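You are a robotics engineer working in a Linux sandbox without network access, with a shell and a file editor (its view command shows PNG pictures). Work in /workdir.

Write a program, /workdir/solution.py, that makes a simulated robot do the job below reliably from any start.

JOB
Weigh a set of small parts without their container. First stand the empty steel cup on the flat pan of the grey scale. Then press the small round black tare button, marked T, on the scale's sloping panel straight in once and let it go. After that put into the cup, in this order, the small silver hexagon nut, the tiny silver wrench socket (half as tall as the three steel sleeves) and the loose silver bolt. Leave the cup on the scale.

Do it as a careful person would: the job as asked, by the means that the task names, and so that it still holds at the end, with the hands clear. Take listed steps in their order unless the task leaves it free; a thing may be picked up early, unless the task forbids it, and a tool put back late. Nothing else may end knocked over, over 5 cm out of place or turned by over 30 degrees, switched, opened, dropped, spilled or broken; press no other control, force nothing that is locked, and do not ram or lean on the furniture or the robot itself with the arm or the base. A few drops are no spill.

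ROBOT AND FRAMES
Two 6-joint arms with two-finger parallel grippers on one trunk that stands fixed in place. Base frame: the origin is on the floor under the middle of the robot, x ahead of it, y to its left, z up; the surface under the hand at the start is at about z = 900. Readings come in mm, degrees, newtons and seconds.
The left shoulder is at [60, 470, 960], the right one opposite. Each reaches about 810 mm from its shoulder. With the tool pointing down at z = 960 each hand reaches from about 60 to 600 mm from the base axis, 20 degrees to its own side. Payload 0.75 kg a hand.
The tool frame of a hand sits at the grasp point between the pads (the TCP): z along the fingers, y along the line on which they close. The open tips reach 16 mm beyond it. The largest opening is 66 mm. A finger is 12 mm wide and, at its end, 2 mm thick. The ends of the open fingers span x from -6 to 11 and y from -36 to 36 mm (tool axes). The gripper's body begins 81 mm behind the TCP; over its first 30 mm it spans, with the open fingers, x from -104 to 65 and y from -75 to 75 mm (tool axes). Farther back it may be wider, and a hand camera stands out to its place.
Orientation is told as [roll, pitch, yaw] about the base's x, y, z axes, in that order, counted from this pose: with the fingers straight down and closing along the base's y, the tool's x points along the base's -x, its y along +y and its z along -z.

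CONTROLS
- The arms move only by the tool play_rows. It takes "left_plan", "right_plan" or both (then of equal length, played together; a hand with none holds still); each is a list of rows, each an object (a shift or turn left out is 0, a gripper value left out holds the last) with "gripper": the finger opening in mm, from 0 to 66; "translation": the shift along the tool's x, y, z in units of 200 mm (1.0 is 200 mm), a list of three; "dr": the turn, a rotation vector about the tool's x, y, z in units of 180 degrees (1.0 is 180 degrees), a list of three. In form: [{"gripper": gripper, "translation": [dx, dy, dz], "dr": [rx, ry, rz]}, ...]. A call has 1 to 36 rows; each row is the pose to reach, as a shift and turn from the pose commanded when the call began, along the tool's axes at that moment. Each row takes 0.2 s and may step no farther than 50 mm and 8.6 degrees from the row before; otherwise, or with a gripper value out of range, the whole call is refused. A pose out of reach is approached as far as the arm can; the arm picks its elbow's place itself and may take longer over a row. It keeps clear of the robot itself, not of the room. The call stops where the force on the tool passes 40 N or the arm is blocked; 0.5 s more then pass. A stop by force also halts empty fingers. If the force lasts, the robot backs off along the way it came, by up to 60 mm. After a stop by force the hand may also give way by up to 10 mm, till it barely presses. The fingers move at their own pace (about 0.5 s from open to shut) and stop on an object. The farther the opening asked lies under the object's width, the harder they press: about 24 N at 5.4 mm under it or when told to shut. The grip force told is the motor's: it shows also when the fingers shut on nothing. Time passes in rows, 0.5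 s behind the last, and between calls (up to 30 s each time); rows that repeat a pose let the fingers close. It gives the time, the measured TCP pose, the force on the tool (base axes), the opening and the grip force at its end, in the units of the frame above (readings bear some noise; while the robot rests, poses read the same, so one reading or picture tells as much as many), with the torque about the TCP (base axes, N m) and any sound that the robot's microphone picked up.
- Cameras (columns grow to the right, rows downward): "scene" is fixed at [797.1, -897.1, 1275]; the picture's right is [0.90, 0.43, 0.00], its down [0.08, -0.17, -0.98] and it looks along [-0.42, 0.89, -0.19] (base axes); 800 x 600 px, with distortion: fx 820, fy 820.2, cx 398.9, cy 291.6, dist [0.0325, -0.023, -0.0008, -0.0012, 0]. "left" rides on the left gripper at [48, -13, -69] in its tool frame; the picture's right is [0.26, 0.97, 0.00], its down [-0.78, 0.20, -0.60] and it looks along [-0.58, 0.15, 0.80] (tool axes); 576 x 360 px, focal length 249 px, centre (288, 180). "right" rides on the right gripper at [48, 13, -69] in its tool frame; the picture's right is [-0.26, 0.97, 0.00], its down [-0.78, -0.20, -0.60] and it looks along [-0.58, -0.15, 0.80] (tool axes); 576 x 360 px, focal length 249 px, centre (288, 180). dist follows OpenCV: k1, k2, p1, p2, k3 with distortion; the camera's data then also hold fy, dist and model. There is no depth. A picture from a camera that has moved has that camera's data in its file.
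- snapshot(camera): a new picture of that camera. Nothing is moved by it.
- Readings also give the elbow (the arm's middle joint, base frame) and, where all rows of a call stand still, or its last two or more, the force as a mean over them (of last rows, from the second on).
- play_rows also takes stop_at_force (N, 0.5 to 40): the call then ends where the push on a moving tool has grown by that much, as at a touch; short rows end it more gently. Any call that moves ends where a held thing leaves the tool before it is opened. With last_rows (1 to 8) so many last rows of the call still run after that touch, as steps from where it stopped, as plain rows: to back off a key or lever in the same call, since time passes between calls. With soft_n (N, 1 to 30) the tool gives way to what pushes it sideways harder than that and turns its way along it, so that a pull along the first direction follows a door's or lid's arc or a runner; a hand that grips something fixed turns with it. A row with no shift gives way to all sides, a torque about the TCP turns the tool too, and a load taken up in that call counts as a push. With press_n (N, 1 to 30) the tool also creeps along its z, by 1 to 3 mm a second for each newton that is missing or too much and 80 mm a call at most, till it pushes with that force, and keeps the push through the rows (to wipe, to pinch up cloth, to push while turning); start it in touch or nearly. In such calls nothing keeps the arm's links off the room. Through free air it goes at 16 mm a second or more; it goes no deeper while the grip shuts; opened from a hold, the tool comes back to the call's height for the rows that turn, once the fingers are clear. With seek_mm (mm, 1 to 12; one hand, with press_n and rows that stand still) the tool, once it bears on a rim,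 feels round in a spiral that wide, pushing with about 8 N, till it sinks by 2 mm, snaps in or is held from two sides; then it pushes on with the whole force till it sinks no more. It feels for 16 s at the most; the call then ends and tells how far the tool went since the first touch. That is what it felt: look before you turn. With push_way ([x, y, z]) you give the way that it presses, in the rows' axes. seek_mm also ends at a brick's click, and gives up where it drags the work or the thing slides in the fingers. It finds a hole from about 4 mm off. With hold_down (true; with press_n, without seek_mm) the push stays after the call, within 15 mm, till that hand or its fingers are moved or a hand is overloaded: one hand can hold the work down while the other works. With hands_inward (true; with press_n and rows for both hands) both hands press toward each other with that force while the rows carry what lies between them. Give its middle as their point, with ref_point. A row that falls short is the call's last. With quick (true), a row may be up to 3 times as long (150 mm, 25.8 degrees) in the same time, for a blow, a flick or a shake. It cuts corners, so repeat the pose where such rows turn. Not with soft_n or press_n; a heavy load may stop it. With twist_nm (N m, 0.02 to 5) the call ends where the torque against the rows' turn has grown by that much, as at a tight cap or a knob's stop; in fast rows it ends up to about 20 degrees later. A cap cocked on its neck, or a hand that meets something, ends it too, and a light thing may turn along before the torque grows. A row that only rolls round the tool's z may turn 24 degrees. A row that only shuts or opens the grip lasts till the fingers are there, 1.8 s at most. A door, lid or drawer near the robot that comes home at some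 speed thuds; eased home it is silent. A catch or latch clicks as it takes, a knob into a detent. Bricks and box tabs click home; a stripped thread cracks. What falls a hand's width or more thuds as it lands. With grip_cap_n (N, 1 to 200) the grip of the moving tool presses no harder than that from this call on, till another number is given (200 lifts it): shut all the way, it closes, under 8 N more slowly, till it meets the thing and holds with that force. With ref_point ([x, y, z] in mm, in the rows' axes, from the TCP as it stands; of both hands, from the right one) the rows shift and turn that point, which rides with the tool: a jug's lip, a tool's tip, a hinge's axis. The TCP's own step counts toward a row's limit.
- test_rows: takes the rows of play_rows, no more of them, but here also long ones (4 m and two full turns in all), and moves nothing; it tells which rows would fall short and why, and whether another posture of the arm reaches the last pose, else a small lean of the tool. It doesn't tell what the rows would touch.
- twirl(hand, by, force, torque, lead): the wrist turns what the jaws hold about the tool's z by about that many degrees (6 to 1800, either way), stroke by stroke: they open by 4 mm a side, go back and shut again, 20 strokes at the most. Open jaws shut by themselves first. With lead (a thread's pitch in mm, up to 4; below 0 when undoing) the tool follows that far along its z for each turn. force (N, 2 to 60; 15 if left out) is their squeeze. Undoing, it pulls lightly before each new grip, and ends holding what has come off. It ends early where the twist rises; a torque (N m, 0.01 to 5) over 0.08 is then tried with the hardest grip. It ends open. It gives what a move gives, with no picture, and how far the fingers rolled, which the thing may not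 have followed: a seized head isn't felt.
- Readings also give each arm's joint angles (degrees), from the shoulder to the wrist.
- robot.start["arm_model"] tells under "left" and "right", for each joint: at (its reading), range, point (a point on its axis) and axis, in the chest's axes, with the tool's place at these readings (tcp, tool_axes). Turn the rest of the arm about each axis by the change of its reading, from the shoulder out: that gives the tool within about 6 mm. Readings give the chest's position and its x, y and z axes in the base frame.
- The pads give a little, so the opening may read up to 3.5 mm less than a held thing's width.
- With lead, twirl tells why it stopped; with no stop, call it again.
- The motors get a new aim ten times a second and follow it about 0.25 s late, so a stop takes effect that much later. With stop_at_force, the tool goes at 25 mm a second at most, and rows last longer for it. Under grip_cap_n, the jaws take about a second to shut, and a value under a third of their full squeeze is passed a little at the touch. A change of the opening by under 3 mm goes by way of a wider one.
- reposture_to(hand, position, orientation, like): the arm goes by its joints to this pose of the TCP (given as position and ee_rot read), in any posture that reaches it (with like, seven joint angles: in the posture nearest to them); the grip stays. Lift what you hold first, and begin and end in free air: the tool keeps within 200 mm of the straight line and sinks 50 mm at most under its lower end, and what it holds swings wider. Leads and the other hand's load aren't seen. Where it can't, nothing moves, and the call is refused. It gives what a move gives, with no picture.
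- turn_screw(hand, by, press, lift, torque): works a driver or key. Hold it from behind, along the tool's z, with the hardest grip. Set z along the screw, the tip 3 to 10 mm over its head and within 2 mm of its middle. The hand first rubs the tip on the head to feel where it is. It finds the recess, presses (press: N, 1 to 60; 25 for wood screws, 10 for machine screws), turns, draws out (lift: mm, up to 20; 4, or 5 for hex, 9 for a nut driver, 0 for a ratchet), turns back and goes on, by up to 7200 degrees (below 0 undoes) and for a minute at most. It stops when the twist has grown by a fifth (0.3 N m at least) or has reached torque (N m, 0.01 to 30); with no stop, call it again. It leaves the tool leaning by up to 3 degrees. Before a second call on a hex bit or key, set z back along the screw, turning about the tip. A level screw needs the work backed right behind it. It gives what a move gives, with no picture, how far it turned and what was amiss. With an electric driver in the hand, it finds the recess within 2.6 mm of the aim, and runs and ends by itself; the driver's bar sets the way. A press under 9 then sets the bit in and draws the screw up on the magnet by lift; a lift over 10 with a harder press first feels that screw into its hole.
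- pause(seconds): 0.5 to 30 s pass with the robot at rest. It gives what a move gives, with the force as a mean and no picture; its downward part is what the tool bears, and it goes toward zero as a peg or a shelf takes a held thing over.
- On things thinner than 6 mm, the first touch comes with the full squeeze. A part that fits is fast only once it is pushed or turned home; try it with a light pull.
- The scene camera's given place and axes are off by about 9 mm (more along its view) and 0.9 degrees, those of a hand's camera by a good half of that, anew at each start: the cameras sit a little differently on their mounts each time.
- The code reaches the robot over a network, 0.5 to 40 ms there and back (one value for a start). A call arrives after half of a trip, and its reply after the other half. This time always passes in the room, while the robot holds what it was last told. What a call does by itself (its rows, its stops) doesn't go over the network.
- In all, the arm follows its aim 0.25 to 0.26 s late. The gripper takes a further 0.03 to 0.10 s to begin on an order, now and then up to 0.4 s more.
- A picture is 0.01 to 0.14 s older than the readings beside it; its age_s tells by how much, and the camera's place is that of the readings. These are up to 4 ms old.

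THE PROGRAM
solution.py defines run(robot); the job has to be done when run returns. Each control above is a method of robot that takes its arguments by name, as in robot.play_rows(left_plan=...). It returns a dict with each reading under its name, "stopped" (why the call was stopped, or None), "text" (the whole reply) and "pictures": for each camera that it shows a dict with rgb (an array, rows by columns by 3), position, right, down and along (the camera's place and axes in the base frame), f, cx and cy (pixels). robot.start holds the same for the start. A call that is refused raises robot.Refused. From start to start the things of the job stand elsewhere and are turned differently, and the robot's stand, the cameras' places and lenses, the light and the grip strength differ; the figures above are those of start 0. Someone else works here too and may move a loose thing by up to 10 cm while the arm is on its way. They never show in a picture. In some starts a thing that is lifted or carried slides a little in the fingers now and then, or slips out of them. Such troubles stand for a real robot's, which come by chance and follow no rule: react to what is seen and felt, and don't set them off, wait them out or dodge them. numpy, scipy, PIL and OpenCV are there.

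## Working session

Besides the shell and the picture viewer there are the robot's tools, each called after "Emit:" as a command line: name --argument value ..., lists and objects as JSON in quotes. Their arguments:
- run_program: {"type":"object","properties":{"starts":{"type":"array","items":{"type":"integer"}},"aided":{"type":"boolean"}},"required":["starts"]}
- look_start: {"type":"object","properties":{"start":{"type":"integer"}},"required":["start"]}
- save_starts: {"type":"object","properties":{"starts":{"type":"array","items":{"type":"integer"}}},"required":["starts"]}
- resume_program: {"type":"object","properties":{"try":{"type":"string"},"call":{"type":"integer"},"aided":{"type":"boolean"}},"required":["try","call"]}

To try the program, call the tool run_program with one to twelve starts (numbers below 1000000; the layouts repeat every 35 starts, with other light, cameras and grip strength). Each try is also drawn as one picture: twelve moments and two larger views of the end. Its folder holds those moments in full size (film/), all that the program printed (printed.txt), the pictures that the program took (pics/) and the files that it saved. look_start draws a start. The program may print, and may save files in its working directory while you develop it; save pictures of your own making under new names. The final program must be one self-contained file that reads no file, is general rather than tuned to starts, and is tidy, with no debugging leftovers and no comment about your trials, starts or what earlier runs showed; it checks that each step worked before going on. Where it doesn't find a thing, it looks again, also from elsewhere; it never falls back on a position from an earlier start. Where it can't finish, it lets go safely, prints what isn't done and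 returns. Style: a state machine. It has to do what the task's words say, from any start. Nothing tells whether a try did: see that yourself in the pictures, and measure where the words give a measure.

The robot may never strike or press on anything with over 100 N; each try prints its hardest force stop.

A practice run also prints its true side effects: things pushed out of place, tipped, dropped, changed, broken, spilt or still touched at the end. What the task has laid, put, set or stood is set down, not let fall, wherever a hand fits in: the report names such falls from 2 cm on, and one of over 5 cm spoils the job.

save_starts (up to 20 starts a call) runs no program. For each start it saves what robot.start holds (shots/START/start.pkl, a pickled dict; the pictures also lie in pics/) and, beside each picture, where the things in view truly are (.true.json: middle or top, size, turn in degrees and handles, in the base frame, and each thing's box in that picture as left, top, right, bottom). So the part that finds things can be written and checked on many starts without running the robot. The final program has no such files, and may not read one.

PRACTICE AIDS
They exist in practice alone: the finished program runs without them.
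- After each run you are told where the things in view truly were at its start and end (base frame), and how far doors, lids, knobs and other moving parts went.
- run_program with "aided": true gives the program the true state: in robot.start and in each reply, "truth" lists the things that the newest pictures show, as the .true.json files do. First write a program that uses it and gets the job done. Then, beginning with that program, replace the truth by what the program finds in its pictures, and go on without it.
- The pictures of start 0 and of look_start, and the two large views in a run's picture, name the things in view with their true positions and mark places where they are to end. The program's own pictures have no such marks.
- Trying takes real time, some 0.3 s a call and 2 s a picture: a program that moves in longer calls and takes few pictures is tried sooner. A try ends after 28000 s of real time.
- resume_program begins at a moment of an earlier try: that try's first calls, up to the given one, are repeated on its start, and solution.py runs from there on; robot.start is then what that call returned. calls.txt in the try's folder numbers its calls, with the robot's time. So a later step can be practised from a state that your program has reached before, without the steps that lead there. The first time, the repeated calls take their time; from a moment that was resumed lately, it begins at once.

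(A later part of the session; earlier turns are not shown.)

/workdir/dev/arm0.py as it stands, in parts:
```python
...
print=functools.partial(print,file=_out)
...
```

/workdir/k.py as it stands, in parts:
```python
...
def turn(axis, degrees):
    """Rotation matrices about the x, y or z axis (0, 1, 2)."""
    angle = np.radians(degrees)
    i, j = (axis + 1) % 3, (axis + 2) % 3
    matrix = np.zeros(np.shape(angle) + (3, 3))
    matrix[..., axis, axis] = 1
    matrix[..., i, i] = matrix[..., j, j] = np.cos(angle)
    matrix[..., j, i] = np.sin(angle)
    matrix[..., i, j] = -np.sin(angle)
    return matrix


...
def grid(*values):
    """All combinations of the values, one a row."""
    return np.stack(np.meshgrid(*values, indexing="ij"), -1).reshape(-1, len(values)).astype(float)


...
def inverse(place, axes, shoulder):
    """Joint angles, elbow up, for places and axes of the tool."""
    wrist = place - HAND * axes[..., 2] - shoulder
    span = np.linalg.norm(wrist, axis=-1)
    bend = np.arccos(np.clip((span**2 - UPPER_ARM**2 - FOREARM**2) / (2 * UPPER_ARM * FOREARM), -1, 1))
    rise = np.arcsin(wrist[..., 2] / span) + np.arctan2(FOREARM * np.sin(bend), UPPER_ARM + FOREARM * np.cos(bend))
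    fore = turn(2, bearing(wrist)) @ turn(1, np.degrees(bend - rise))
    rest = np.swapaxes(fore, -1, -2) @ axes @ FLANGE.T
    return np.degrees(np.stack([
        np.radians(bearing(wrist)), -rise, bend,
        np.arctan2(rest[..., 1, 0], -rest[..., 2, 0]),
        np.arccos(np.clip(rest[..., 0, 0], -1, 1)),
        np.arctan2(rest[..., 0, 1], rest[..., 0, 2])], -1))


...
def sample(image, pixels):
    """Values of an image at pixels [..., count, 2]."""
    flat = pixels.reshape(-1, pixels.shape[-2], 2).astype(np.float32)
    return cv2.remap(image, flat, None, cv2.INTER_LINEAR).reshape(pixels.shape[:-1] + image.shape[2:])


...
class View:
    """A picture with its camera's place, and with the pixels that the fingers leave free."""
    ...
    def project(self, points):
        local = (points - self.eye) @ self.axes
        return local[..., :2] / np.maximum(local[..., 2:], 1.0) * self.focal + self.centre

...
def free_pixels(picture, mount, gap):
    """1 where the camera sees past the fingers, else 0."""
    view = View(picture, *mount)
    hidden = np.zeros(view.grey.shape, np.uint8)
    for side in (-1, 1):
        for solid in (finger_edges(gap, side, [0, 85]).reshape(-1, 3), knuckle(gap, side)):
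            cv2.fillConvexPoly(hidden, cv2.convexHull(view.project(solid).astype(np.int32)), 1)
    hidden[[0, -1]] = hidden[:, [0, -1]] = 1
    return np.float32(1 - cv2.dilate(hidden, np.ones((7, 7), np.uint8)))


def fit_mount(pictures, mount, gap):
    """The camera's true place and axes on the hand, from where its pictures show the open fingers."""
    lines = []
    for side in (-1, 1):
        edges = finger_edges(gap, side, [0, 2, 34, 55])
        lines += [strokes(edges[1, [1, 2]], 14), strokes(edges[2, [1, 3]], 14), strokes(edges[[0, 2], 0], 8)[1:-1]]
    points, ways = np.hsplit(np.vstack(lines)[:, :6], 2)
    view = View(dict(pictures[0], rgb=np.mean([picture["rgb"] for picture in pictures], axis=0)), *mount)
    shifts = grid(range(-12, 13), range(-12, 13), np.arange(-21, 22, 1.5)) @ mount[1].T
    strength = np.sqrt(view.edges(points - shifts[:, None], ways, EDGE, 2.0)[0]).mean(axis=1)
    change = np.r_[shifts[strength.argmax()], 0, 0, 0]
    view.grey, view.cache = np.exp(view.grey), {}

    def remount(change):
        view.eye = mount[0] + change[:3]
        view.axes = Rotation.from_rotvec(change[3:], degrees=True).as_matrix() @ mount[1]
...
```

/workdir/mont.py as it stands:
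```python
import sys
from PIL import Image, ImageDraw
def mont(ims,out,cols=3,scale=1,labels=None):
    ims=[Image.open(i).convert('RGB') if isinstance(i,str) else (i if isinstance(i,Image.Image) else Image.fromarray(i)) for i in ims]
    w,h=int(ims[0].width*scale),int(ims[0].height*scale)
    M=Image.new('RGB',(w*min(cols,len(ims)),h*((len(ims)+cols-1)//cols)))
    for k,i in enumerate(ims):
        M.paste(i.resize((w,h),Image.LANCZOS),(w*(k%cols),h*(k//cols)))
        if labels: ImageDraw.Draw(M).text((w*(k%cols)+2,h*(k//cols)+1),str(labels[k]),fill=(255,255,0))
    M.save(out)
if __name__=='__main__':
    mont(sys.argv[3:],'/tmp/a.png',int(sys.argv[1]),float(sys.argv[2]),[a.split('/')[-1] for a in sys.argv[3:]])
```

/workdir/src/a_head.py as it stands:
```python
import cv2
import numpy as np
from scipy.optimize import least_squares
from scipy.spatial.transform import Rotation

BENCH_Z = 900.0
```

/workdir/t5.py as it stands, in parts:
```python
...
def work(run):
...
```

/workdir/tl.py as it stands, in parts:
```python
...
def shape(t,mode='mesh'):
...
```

View /tmp/a.png

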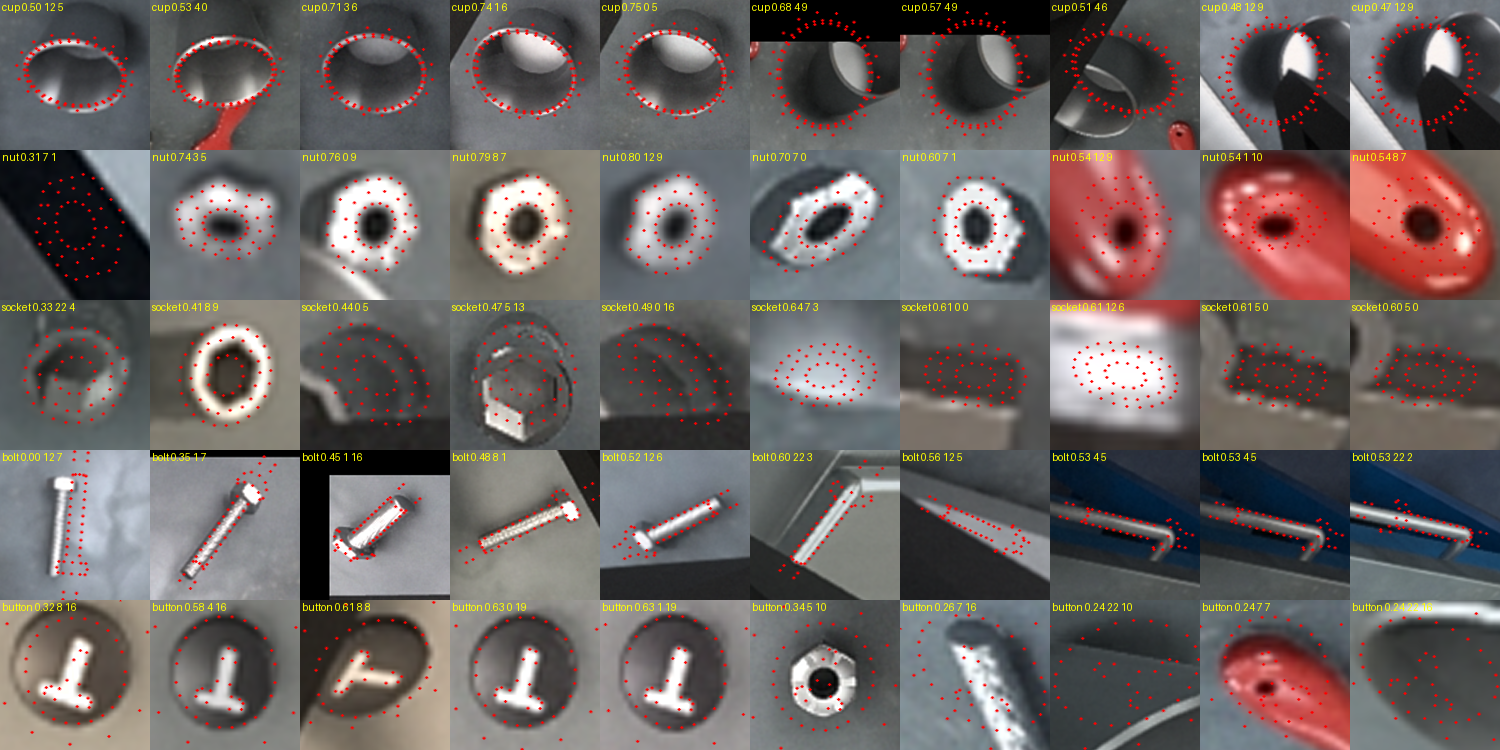

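```bash
cd /workdir && cat > src/b_kin.py <<'E'


# --------------------------------------------------------------------------
# Geometry and the arm's kinematics (mm, degrees).
# --------------------------------------------------------------------------

UPPER_ARM, FOREARM, HAND = 305.9, 300.0, 199.7
WRIST_REACH = 585.0
FLANGE = np.array([[0.0, 0, 1], [0, 1, 0], [-1, 0, 0]])
FINGERS_DOWN = np.diag([-1.0, 1, -1])


def turn(axis, degrees):
    """Rotation matrices about the x, y or z axis (0, 1, 2)."""
    angle = np.radians(degrees)
    i, j = (axis + 1) % 3, (axis + 2) % 3
    matrix = np.zeros(np.shape(angle) + (3, 3))
    matrix[..., axis, axis] = 1
    matrix[..., i, i] = matrix[..., j, j] = np.cos(angle)
    matrix[..., j, i] = np.sin(angle)
    matrix[..., i, j] = -np.sin(angle)
    return matrix


def transposed(matrices):
    return np.swapaxes(matrices, -1, -2)


def length(vectors):
    return np.linalg.norm(vectors, axis=-1)


def unit(vectors):
    return vectors / length(vectors)[..., None]


def grid(*values):
    """All combinations of the values, one a row."""
    return np.stack(np.meshgrid(*values, indexing="ij"), -1).reshape(-1, len(values)).astype(float)


def wrap(degrees, period=360.0):
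    return (degrees + period / 2) % period - period / 2


def bearing(vectors):
    return np.degrees(np.arctan2(vectors[..., 1], vectors[..., 0]))


def forward(joints, shoulder):
    """Places and axes of the tool for sets of six joint angles."""
    waist, lift, bend, roll, pitch, twist = np.moveaxis(joints, -1, 0)
    upper = turn(2, waist) @ turn(1, lift)
    fore = upper @ turn(1, bend)
    hand = fore @ turn(0, roll) @ turn(1, pitch) @ turn(0, twist)
    return shoulder + (UPPER_ARM * upper + FOREARM * fore + HAND * hand)[..., 0], hand @ FLANGE


def inverse(place, axes, shoulder):
    """Joint angles, elbow up, for places and axes of the tool."""
    wrist = place - HAND * axes[..., 2] - shoulder
    span = length(wrist)
    bend = np.arccos(np.clip((span**2 - UPPER_ARM**2 - FOREARM**2) / (2 * UPPER_ARM * FOREARM), -1, 1))
    rise = np.arcsin(wrist[..., 2] / span) + np.arctan2(FOREARM * np.sin(bend), UPPER_ARM + FOREARM * np.cos(bend))
    fore = turn(2, bearing(wrist)) @ turn(1, np.degrees(bend - rise))
    rest = transposed(fore) @ axes @ FLANGE.T
    return np.degrees(np.stack([
        np.radians(bearing(wrist)), -rise, bend,
        np.arctan2(rest[..., 1, 0], -rest[..., 2, 0]),
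        np.arccos(np.clip(rest[..., 0, 0], -1, 1)),
        np.arctan2(rest[..., 0, 1], rest[..., 0, 2])], -1))
E
cat > src/d_arm.py <<'E'


# --------------------------------------------------------------------------
# Moving. A pose is [x, y, z, lean, sway, twist]: where the TCP truly is, how
# the fingers lean away from the shoulder and to the left, and their turn.
# --------------------------------------------------------------------------

OPEN = 66.0
STICKING = np.array([0.1, 1.1, 0.45, 0.2, 0.22, 0.12])  # degrees by which friction holds each joint back
SAG = 0.03  # mm that the tool sinks for each mm of reach
TRIM_GAIN = np.array([0.7, 0.7, 0.7, 0.3, 0.3, 0.3])


class Setback(Exception):
    """A step did not work."""


class Arm:
    """One arm, with what is learnt about its joints' zero offsets and its camera's mount."""

    def __init__(self, robot, side):
        self.robot, self.side = robot, side
        start = robot.start
        self.shoulder = np.add(start["chest position"], start["arm_model"][side]["point"][1])
        self.offsets, self.slack, self.trim = np.zeros((3, 6))
        self.read(start)
        self.aim, self.wanted = self.joints, self.joints
        hand = np.sign(self.shoulder[1])
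        self.told_mount = np.array([47.8, -12.7 * hand, -69.85]), turn(2, 90 - 14.85 * hand) @ turn(0, -36.64)
        self.mount = fit_mount(start["pictures"][side], self.told_mount, OPEN)

    def read(self, reply):
        roll, pitch, yaw = reply[self.side + "_ee_rot"]
        axes = turn(2, yaw) @ turn(1, pitch) @ turn(0, roll) @ FINGERS_DOWN
        self.joints = inverse(np.array(reply[self.side + "_position"]), axes, self.shoulder)
        self.gap = reply[self.side + "_finger_gap"]
        self.reply = reply  # DEV

    def outward(self, places):
        return bearing(places[..., :2] - self.shoulder[:2])

    def axes(self, poses):
        lean, sway, twist = np.moveaxis(poses[..., 3:], -1, 0)
        return turn(2, self.outward(poses)) @ turn(1, -lean) @ turn(0, sway) @ turn(2, twist) @ FINGERS_DOWN

    def pose_of(self, places, axes):
        turns = Rotation.from_matrix(turn(2, -self.outward(places)) @ axes @ FINGERS_DOWN)
        return np.concatenate([places, turns.as_euler("YXZ", degrees=True) * [-1, 1, 1]], axis=-1)

    @property
    def pose(self):
        return self.pose_of(*forward(self.joints + self.offsets, self.shoulder))

    @property
    def goal(self):
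        return self.pose_of(*forward(self.wanted + self.offsets, self.shoulder))

    def backed(self, poses, distance, rise=0.0):
        """The poses drawn back along the fingers, and raised."""
        axes = self.axes(poses)
        return self.pose_of(poses[..., :3] - distance * axes[..., 2] + [0, 0, rise], axes)

    def overreach(self, poses):
        """The level shift by which each pose lies beyond the arm's reach."""
        wrist = poses[..., :3] - HAND * self.axes(poses)[..., 2] - self.shoulder
        excess = length(wrist[..., :2]) - np.sqrt(WRIST_REACH**2 - wrist[..., 2]**2)
        return np.maximum(excess, 0)[..., None] * unit(wrist[..., :2])

    def drawn_in(self, poses):
        return np.concatenate([poses[..., :2] - self.overreach(poses), poses[..., 2:]], axis=-1)

    def reaches(self, poses):
        """Whether the poses are in reach, with the wrist away from its limits and from being straight."""
        joints = inverse(poses[..., :3], self.axes(poses), self.shoulder)
        return (length(self.overreach(poses)) == 0) & (np.abs(joints[..., 3:] - [0, 70, 0]) < [70, 50, 166]).all(-1)

    def play(self, poses, gap=None, **options):
        """One call through the poses, each aimed past the joints' friction and the arm's sag."""
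        origin, frame = forward(self.aim, self.shoulder)
        rows, last = [], self.joints
        for pose in poses:
            wanted = inverse(pose[:3], self.axes(pose), self.shoulder) - self.offsets
            self.slack, last = np.clip(self.slack + (wanted - last) / 0.08, -1, 1), wanted
            trimmed = pose + self.trim
            trimmed[2] += SAG * (length(pose[:2] - self.shoulder[:2]) - 270)
            aim = inverse(trimmed[:3], self.axes(trimmed), self.shoulder) - self.offsets + self.slack * STICKING
            place, axes = forward(aim, self.shoulder)
            rows.append({"translation": ((place - origin) @ frame / 200).tolist(),
                         "dr": (Rotation.from_matrix(frame.T @ axes).as_rotvec() / np.pi).tolist()})
        if gap is not None:
            rows[0]["gripper"] = float(gap)
        reply = self.robot.play_rows(**{self.side + "_plan": rows}, **options)
        self.read(reply)
        self.aim, self.wanted = (self.joints, self.joints) if reply["stopped"] else (aim, wanted)
        trace_move(self, poses, reply)  # DEV
        if reply["stopped"]:
            raise Setback(f"the {self.side} arm was stopped: {reply['stopped']}")

    def path(self, stations, pace):
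        """Poses along straight lines from the last goal through the stations."""
        poses, last = [], self.goal
        for station in stations:
            change = station - last
            swing = abs(wrap(self.outward(station) - self.outward(last)) + change[5]) + length(change[3:5])
            count = int(np.ceil(max(length(change[:3]) / pace, swing / 5.0, 1)))
            poses += list(self.drawn_in(np.linspace(last, station, count + 1)[1:]))
            last = station
        return poses

    def move(self, *stations, pace=20.0, gap=None):
        poses = self.path(stations + stations[-1:], pace)
        for first in range(0, len(poses), 36):
            self.play(poses[first:first + 36], gap)

    def travel(self, pose, height, gap=None):
        """Go up to a height that clears everything, across, and down to the pose."""
        here, there = self.goal, pose.copy()
        here[2], there[2] = max(here[2], height), max(there[2], height)
        self.move(self.drawn_in(here), self.drawn_in(there), pose, gap=gap)

    def settle(self, tolerance=1.0, gain=TRIM_GAIN):
        """In free air, trim the aim till the tool rests at its goal."""
        goal = self.goal
        for _ in range(5):
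            error = (goal - self.pose) * (gain > 0)
            if length(error[:3]) < tolerance:
                break
            self.trim = self.trim + np.clip(error, -6, 6) * gain
            self.play([goal])

    def grip(self, gap):
        self.read(self.robot.play_rows(**{self.side + "_plan": [{"gripper": float(gap)}]}))
        trace("grip", gap, "->", self.gap, self.reply[self.side + "_finger_force"], "err", self.pose - self.goal, heard(self.reply))  # DEV


class Look:
    """A picture from an arm's camera, with the joint readings at which it was taken."""

    def __init__(self, arm):
        reply = arm.robot.snapshot(camera=arm.side)
        self.arm, self.picture = arm, reply["pictures"][arm.side]
        axes = np.transpose([self.picture[name] for name in ("right", "down", "along")]) @ arm.told_mount[1].T
        self.joints = inverse(self.picture["position"] - axes @ arm.told_mount[0], axes, arm.shoulder)
        self.free = free_pixels(self.picture, arm.mount, arm.gap)
        trace_look(self, reply)  # DEV

    def view(self):
        """The picture as seen from where the camera is now known to have been."""
        place, axes = forward(self.joints + self.arm.offsets, self.arm.shoulder)
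        return View(self.picture, place + axes @ self.arm.mount[0], axes @ self.arm.mount[1], self.free)
E
python3 - <<'E'
s=open('/workdir/src/c_vision.py').read()
s=s.replace('def fit_mount(pictures, mount, gap):','def fit_mount(picture, mount, gap):').replace('from where its pictures show the open','from where its picture shows the open')
s=s.replace('View(dict(pictures[0], rgb=np.mean([picture["rgb"] for picture in pictures], axis=0)), *mount)','View(picture, *mount)')
open('/workdir/src/c_vision.py','w').write(s)
E
cat src/a_head.py src/b_kin.py src/c_vision.py src/d_arm.py > k.py
cat > t7.py <<'E'
from k import *
from tl import start,truth
from mont import mont
import types
np.set_printoptions(precision=1,suppress=True,linewidth=200)
import sys
if len(sys.argv)>1:
  for s in range(40):
    r=types.SimpleNamespace(start=start(s)); print(s,*[(lambda a:'%.1f %s %.1f'%(a.gap,(a.mount[0]-a.told_mount[0])@a.mount[1],np.degrees(Rotation.from_matrix(a.mount[1].T@a.told_mount[1]).magnitude())))(Arm(r,x)) for x in('left','right')])
r=types.SimpleNamespace(start=start(0)); A={x:Arm(r,x) for x in('left','right')}
S={'left':[(300,380,1100,30,0,160),(310,220,1100,30,0,160),(310,40,1090,30,0,160),(440,20,1090,30,0,160),(520,130,1090,30,0,160),(450,250,1110,30,0,160),(430,130,1090,5,0,20)],
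   'right':[(330,-170,1090,30,0,-160),(340,0,1090,30,0,-160),(460,-40,1090,30,0,-160),(530,-170,1090,30,0,-160)]}
P=grid(np.arange(720,200,-2),np.arange(520,-330,-2),[915]); o=[]; tot=0
for x in S:
    a=A[x]; p=r.start['pictures'][x]; fr=cv2.erode(free_pixels(p,a.told_mount,66),np.ones((21,21)))
    for q in S[x]:
        q=a.drawn_in(np.array(q,float)); ax=a.axes(q); v=View(p,q[:3]+ax@a.told_mount[0],ax@a.told_mount[1]); print(q,inverse(q[:3],ax,a.shoulder))
        c=sample(fr,v.project(P).reshape(260,-1,2))*(unit(v.eye-P)[:,2]>.62).reshape(260,-1); tot=tot+c; o.append(np.uint8(np.dstack([c*200]*3)))
o.append(cv2.applyColorMap(np.uint8(np.minimum(tot,4)*63),cv2.COLORMAP_VIRIDIS)[...,::-1].copy())
for i in o: cv2.rectangle(i,((520-330)//2,(720-640)//2),((520+220)//2,(720-250)//2),(255,0,0))
mont(o,'/tmp/a.png',4,.9)
E
python3 t7.py m
```

```text
0 65.9 [-2.1  1.5  7.8] 1.0 65.9 [ -6.4  -1.2 -10. ] 0.4
1 66.0 [1.3 5.1 4.5] 0.4 66.0 [ 2.  -1.9 -0.2] 0.6
2 66.0 [0.8 2.9 4.8] 0.5 66.0 [ 4.6  4.8 -3.5] 0.3
3 65.9 [-0.8  3.  -8.9] 0.5 65.9 [ 1.5  3.  -2.4] 0.7
4 65.9 [5.3 7.  1.5] 0.4 65.9 [-1.6  2.1 -6.5] 0.9
5 65.9 [-3.4  2.   7.8] 0.9 65.9 [-0.8  1.3 -0.3] 0.6
6 65.9 [ -2.2   1.1 -13. ] 0.5 65.9 [ 6.2 -2.3 -3. ] 0.9
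7 65.9 [ 1.3 -1.  -5.8] 0.7 65.9 [ 0.  -0.3 -0.4] 0.6
8 66.0 [-8.3 -0.1 10.5] 0.6 66.0 [2.1 4.1 5. ] 0.8
9 66.0 [-0.7  1.  -6.1] 0.6 66.0 [-1.6 -0.3 -0.3] 0.4
10 65.9 [ 9.6 -1.8  6.6] 0.5 65.9 [ 1.1  4.1 15.1] 0.1
11 66.0 [-6.9  3.8  5.4] 0.6 66.0 [-2.2  2.2 -3.9] 0.6
12 66.0 [ 3.2 -0.   4.9] 0.7 66.0 [-1.1  2.5 -1.5] 1.1
13 66.0 [ 5.3  3.4 -1.1] 0.5 66.0 [ 7.2  2.4 -4.8] 0.8
14 66.0 [  0.   -4.9 -13.4] 0.5 66.0 [ 0.7 -7.5  3.3] 0.6
15 66.0 [ 0.6 -2.1 -1.1] 0.3 66.0 [ 0.2  3.2 -3.7] 0.1
16 66.0 [1.7 3.4 1. ] 0.3 66.0 [ 1.1  3.9 -3.3] 0.4
17 66.1 [-3.   4.9 -9.1] 0.5 66.1 [  2.4   0.9 -10.7] 0.5
18 65.9 [ 3.1 -2.9 -1.8] 0.7 65.9 [-2.2 -3.3  4.9] 0.6
19 66.0 [  5.4   1.4 -10.3] 0.2 66.0 [ 8.3 -1.2 -7.9] 0.2
20 66.1 [ 0.1  0.7 -3.4] 0.2 66.1 [ 0.2 -0.7  0.7] 0.9
21 66.0 [ 5.7 -1.8 -2.9] 0.9 66.0 [-0.1  2.2 -8.1] 0.5
22 66.1 [-2.5 -1.3 -0.2] 0.8 66.1 [2.6 2.5 6.1] 0.8
23 66.0 [-4.4  4.  -4.3] 0.7 66.0 [ 0.2 -1.   8.6] 0.8
24 66.0 [ 3.3  1.8 -6.3] 0.9 66.0 [ 6.1 -0.8  5.1] 0.3
25 66.1 [-4.3 -3.2  4. ] 0.8 66.1 [ 4.6  3.9 -0. ] 0.3
26 66.0 [ 1.4  0.5 10.6] 0.8 66.0 [ 4.8  1.1 -6.1] 1.0
27 65.9 [0.5 0.2 2. ] 0.3 65.9 [  5.8   2.  -10.4] 0.3
28 66.0 [-6.9 -1.5  1.5] 0.5 66.0 [-0.4 -0.5 13.1] 0.5
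29 65.9 [ 2.4  3.7 -3.3] 0.3 65.9 [  2.   -2.2 -12.7] 0.5
30 66.0 [-4.5 -0.7  1.1] 0.4 66.0 [ 1.9  1.9 -0.1] 0.8
31 66.0 [ 2.3  0.6 14.4] 0.4 66.0 [3.9 1.5 2.6] 0.8
32 66.0 [ 3.6 -2.1  1.8] 0.5 66.0 [-0.5  1.4 -5.5] 0.2
33 66.1 [ 1.8 -4.8  1.1] 0.7 66.1 [ -3.1   2.  -12.9] 0.6
34 66.0 [-6.4  2.4 -2.5] 0.4 66.0 [ 0.6 -0.7 -4.5] 0.5
35 65.9 [-3.1  3.8  5.2] 0.6 65.9 [-4.1 -1.5 -4.6] 0.3
36 66.0 [-2.8  2.4 -3.8] 0.3 66.0 [ 1.5  4.  -2.5] 0.7
37 66.0 [1.  1.8 4.3] 0.5 66.0 [-0.6  1.1 -0.6] 0.5
38 66.1 [-4.2  7.   9.6] 0.9 66.1 [-5.8 -1.9 -2.2] 0.5
39 65.9 [-1.1 -1.7  3.9] 0.6 65.9 [2.3 1.  4.7] 0.4
[ 300.  380. 1100.   30.    0.  160.] [ -20.6 -117.4  109.5    0.    67.9 -160. ]
[ 310.  220. 1100.   30.    0.  160.] [ -45.   -98.7   96.7    0.    62.  -160. ]
[ 310.   40. 1090.   30.    0.  160.] [ -59.8  -71.3   68.9   -0.    62.5 -160. ]
[ 440.   20. 1090.   30.    0.  160.] [ -49.8  -49.9   36.6   -0.    73.3 -160. ]
[ 520.  130. 1090.   30.    0.  160.] [ -36.5  -54.7   44.4    0.    70.2 -160. ]
[ 450.  250. 1110.   30.    0.  160.] [ -29.4  -80.8   76.9   -0.    64.  -160. ]
[ 429.1  130.9 1090.     5.     0.    20. ] [-42.6 -49.1  30.2   0.  104.  -20. ]
[ 330. -170. 1090.   30.    0. -160.] [ 48.  -89.3  89.9   0.   59.4 160. ]
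[ 340.    0. 1090.   30.    0. -160.] [ 59.2 -60.8  53.9   0.   66.9 160. ]
[ 460.  -40. 1090.   30.    0. -160.] [ 47.1 -50.4  37.4   0.   72.9 160. ]
[ 530. -170. 1090.   30.    0. -160.] [ 32.6 -58.3  50.1  -0.   68.2 160. ]
```

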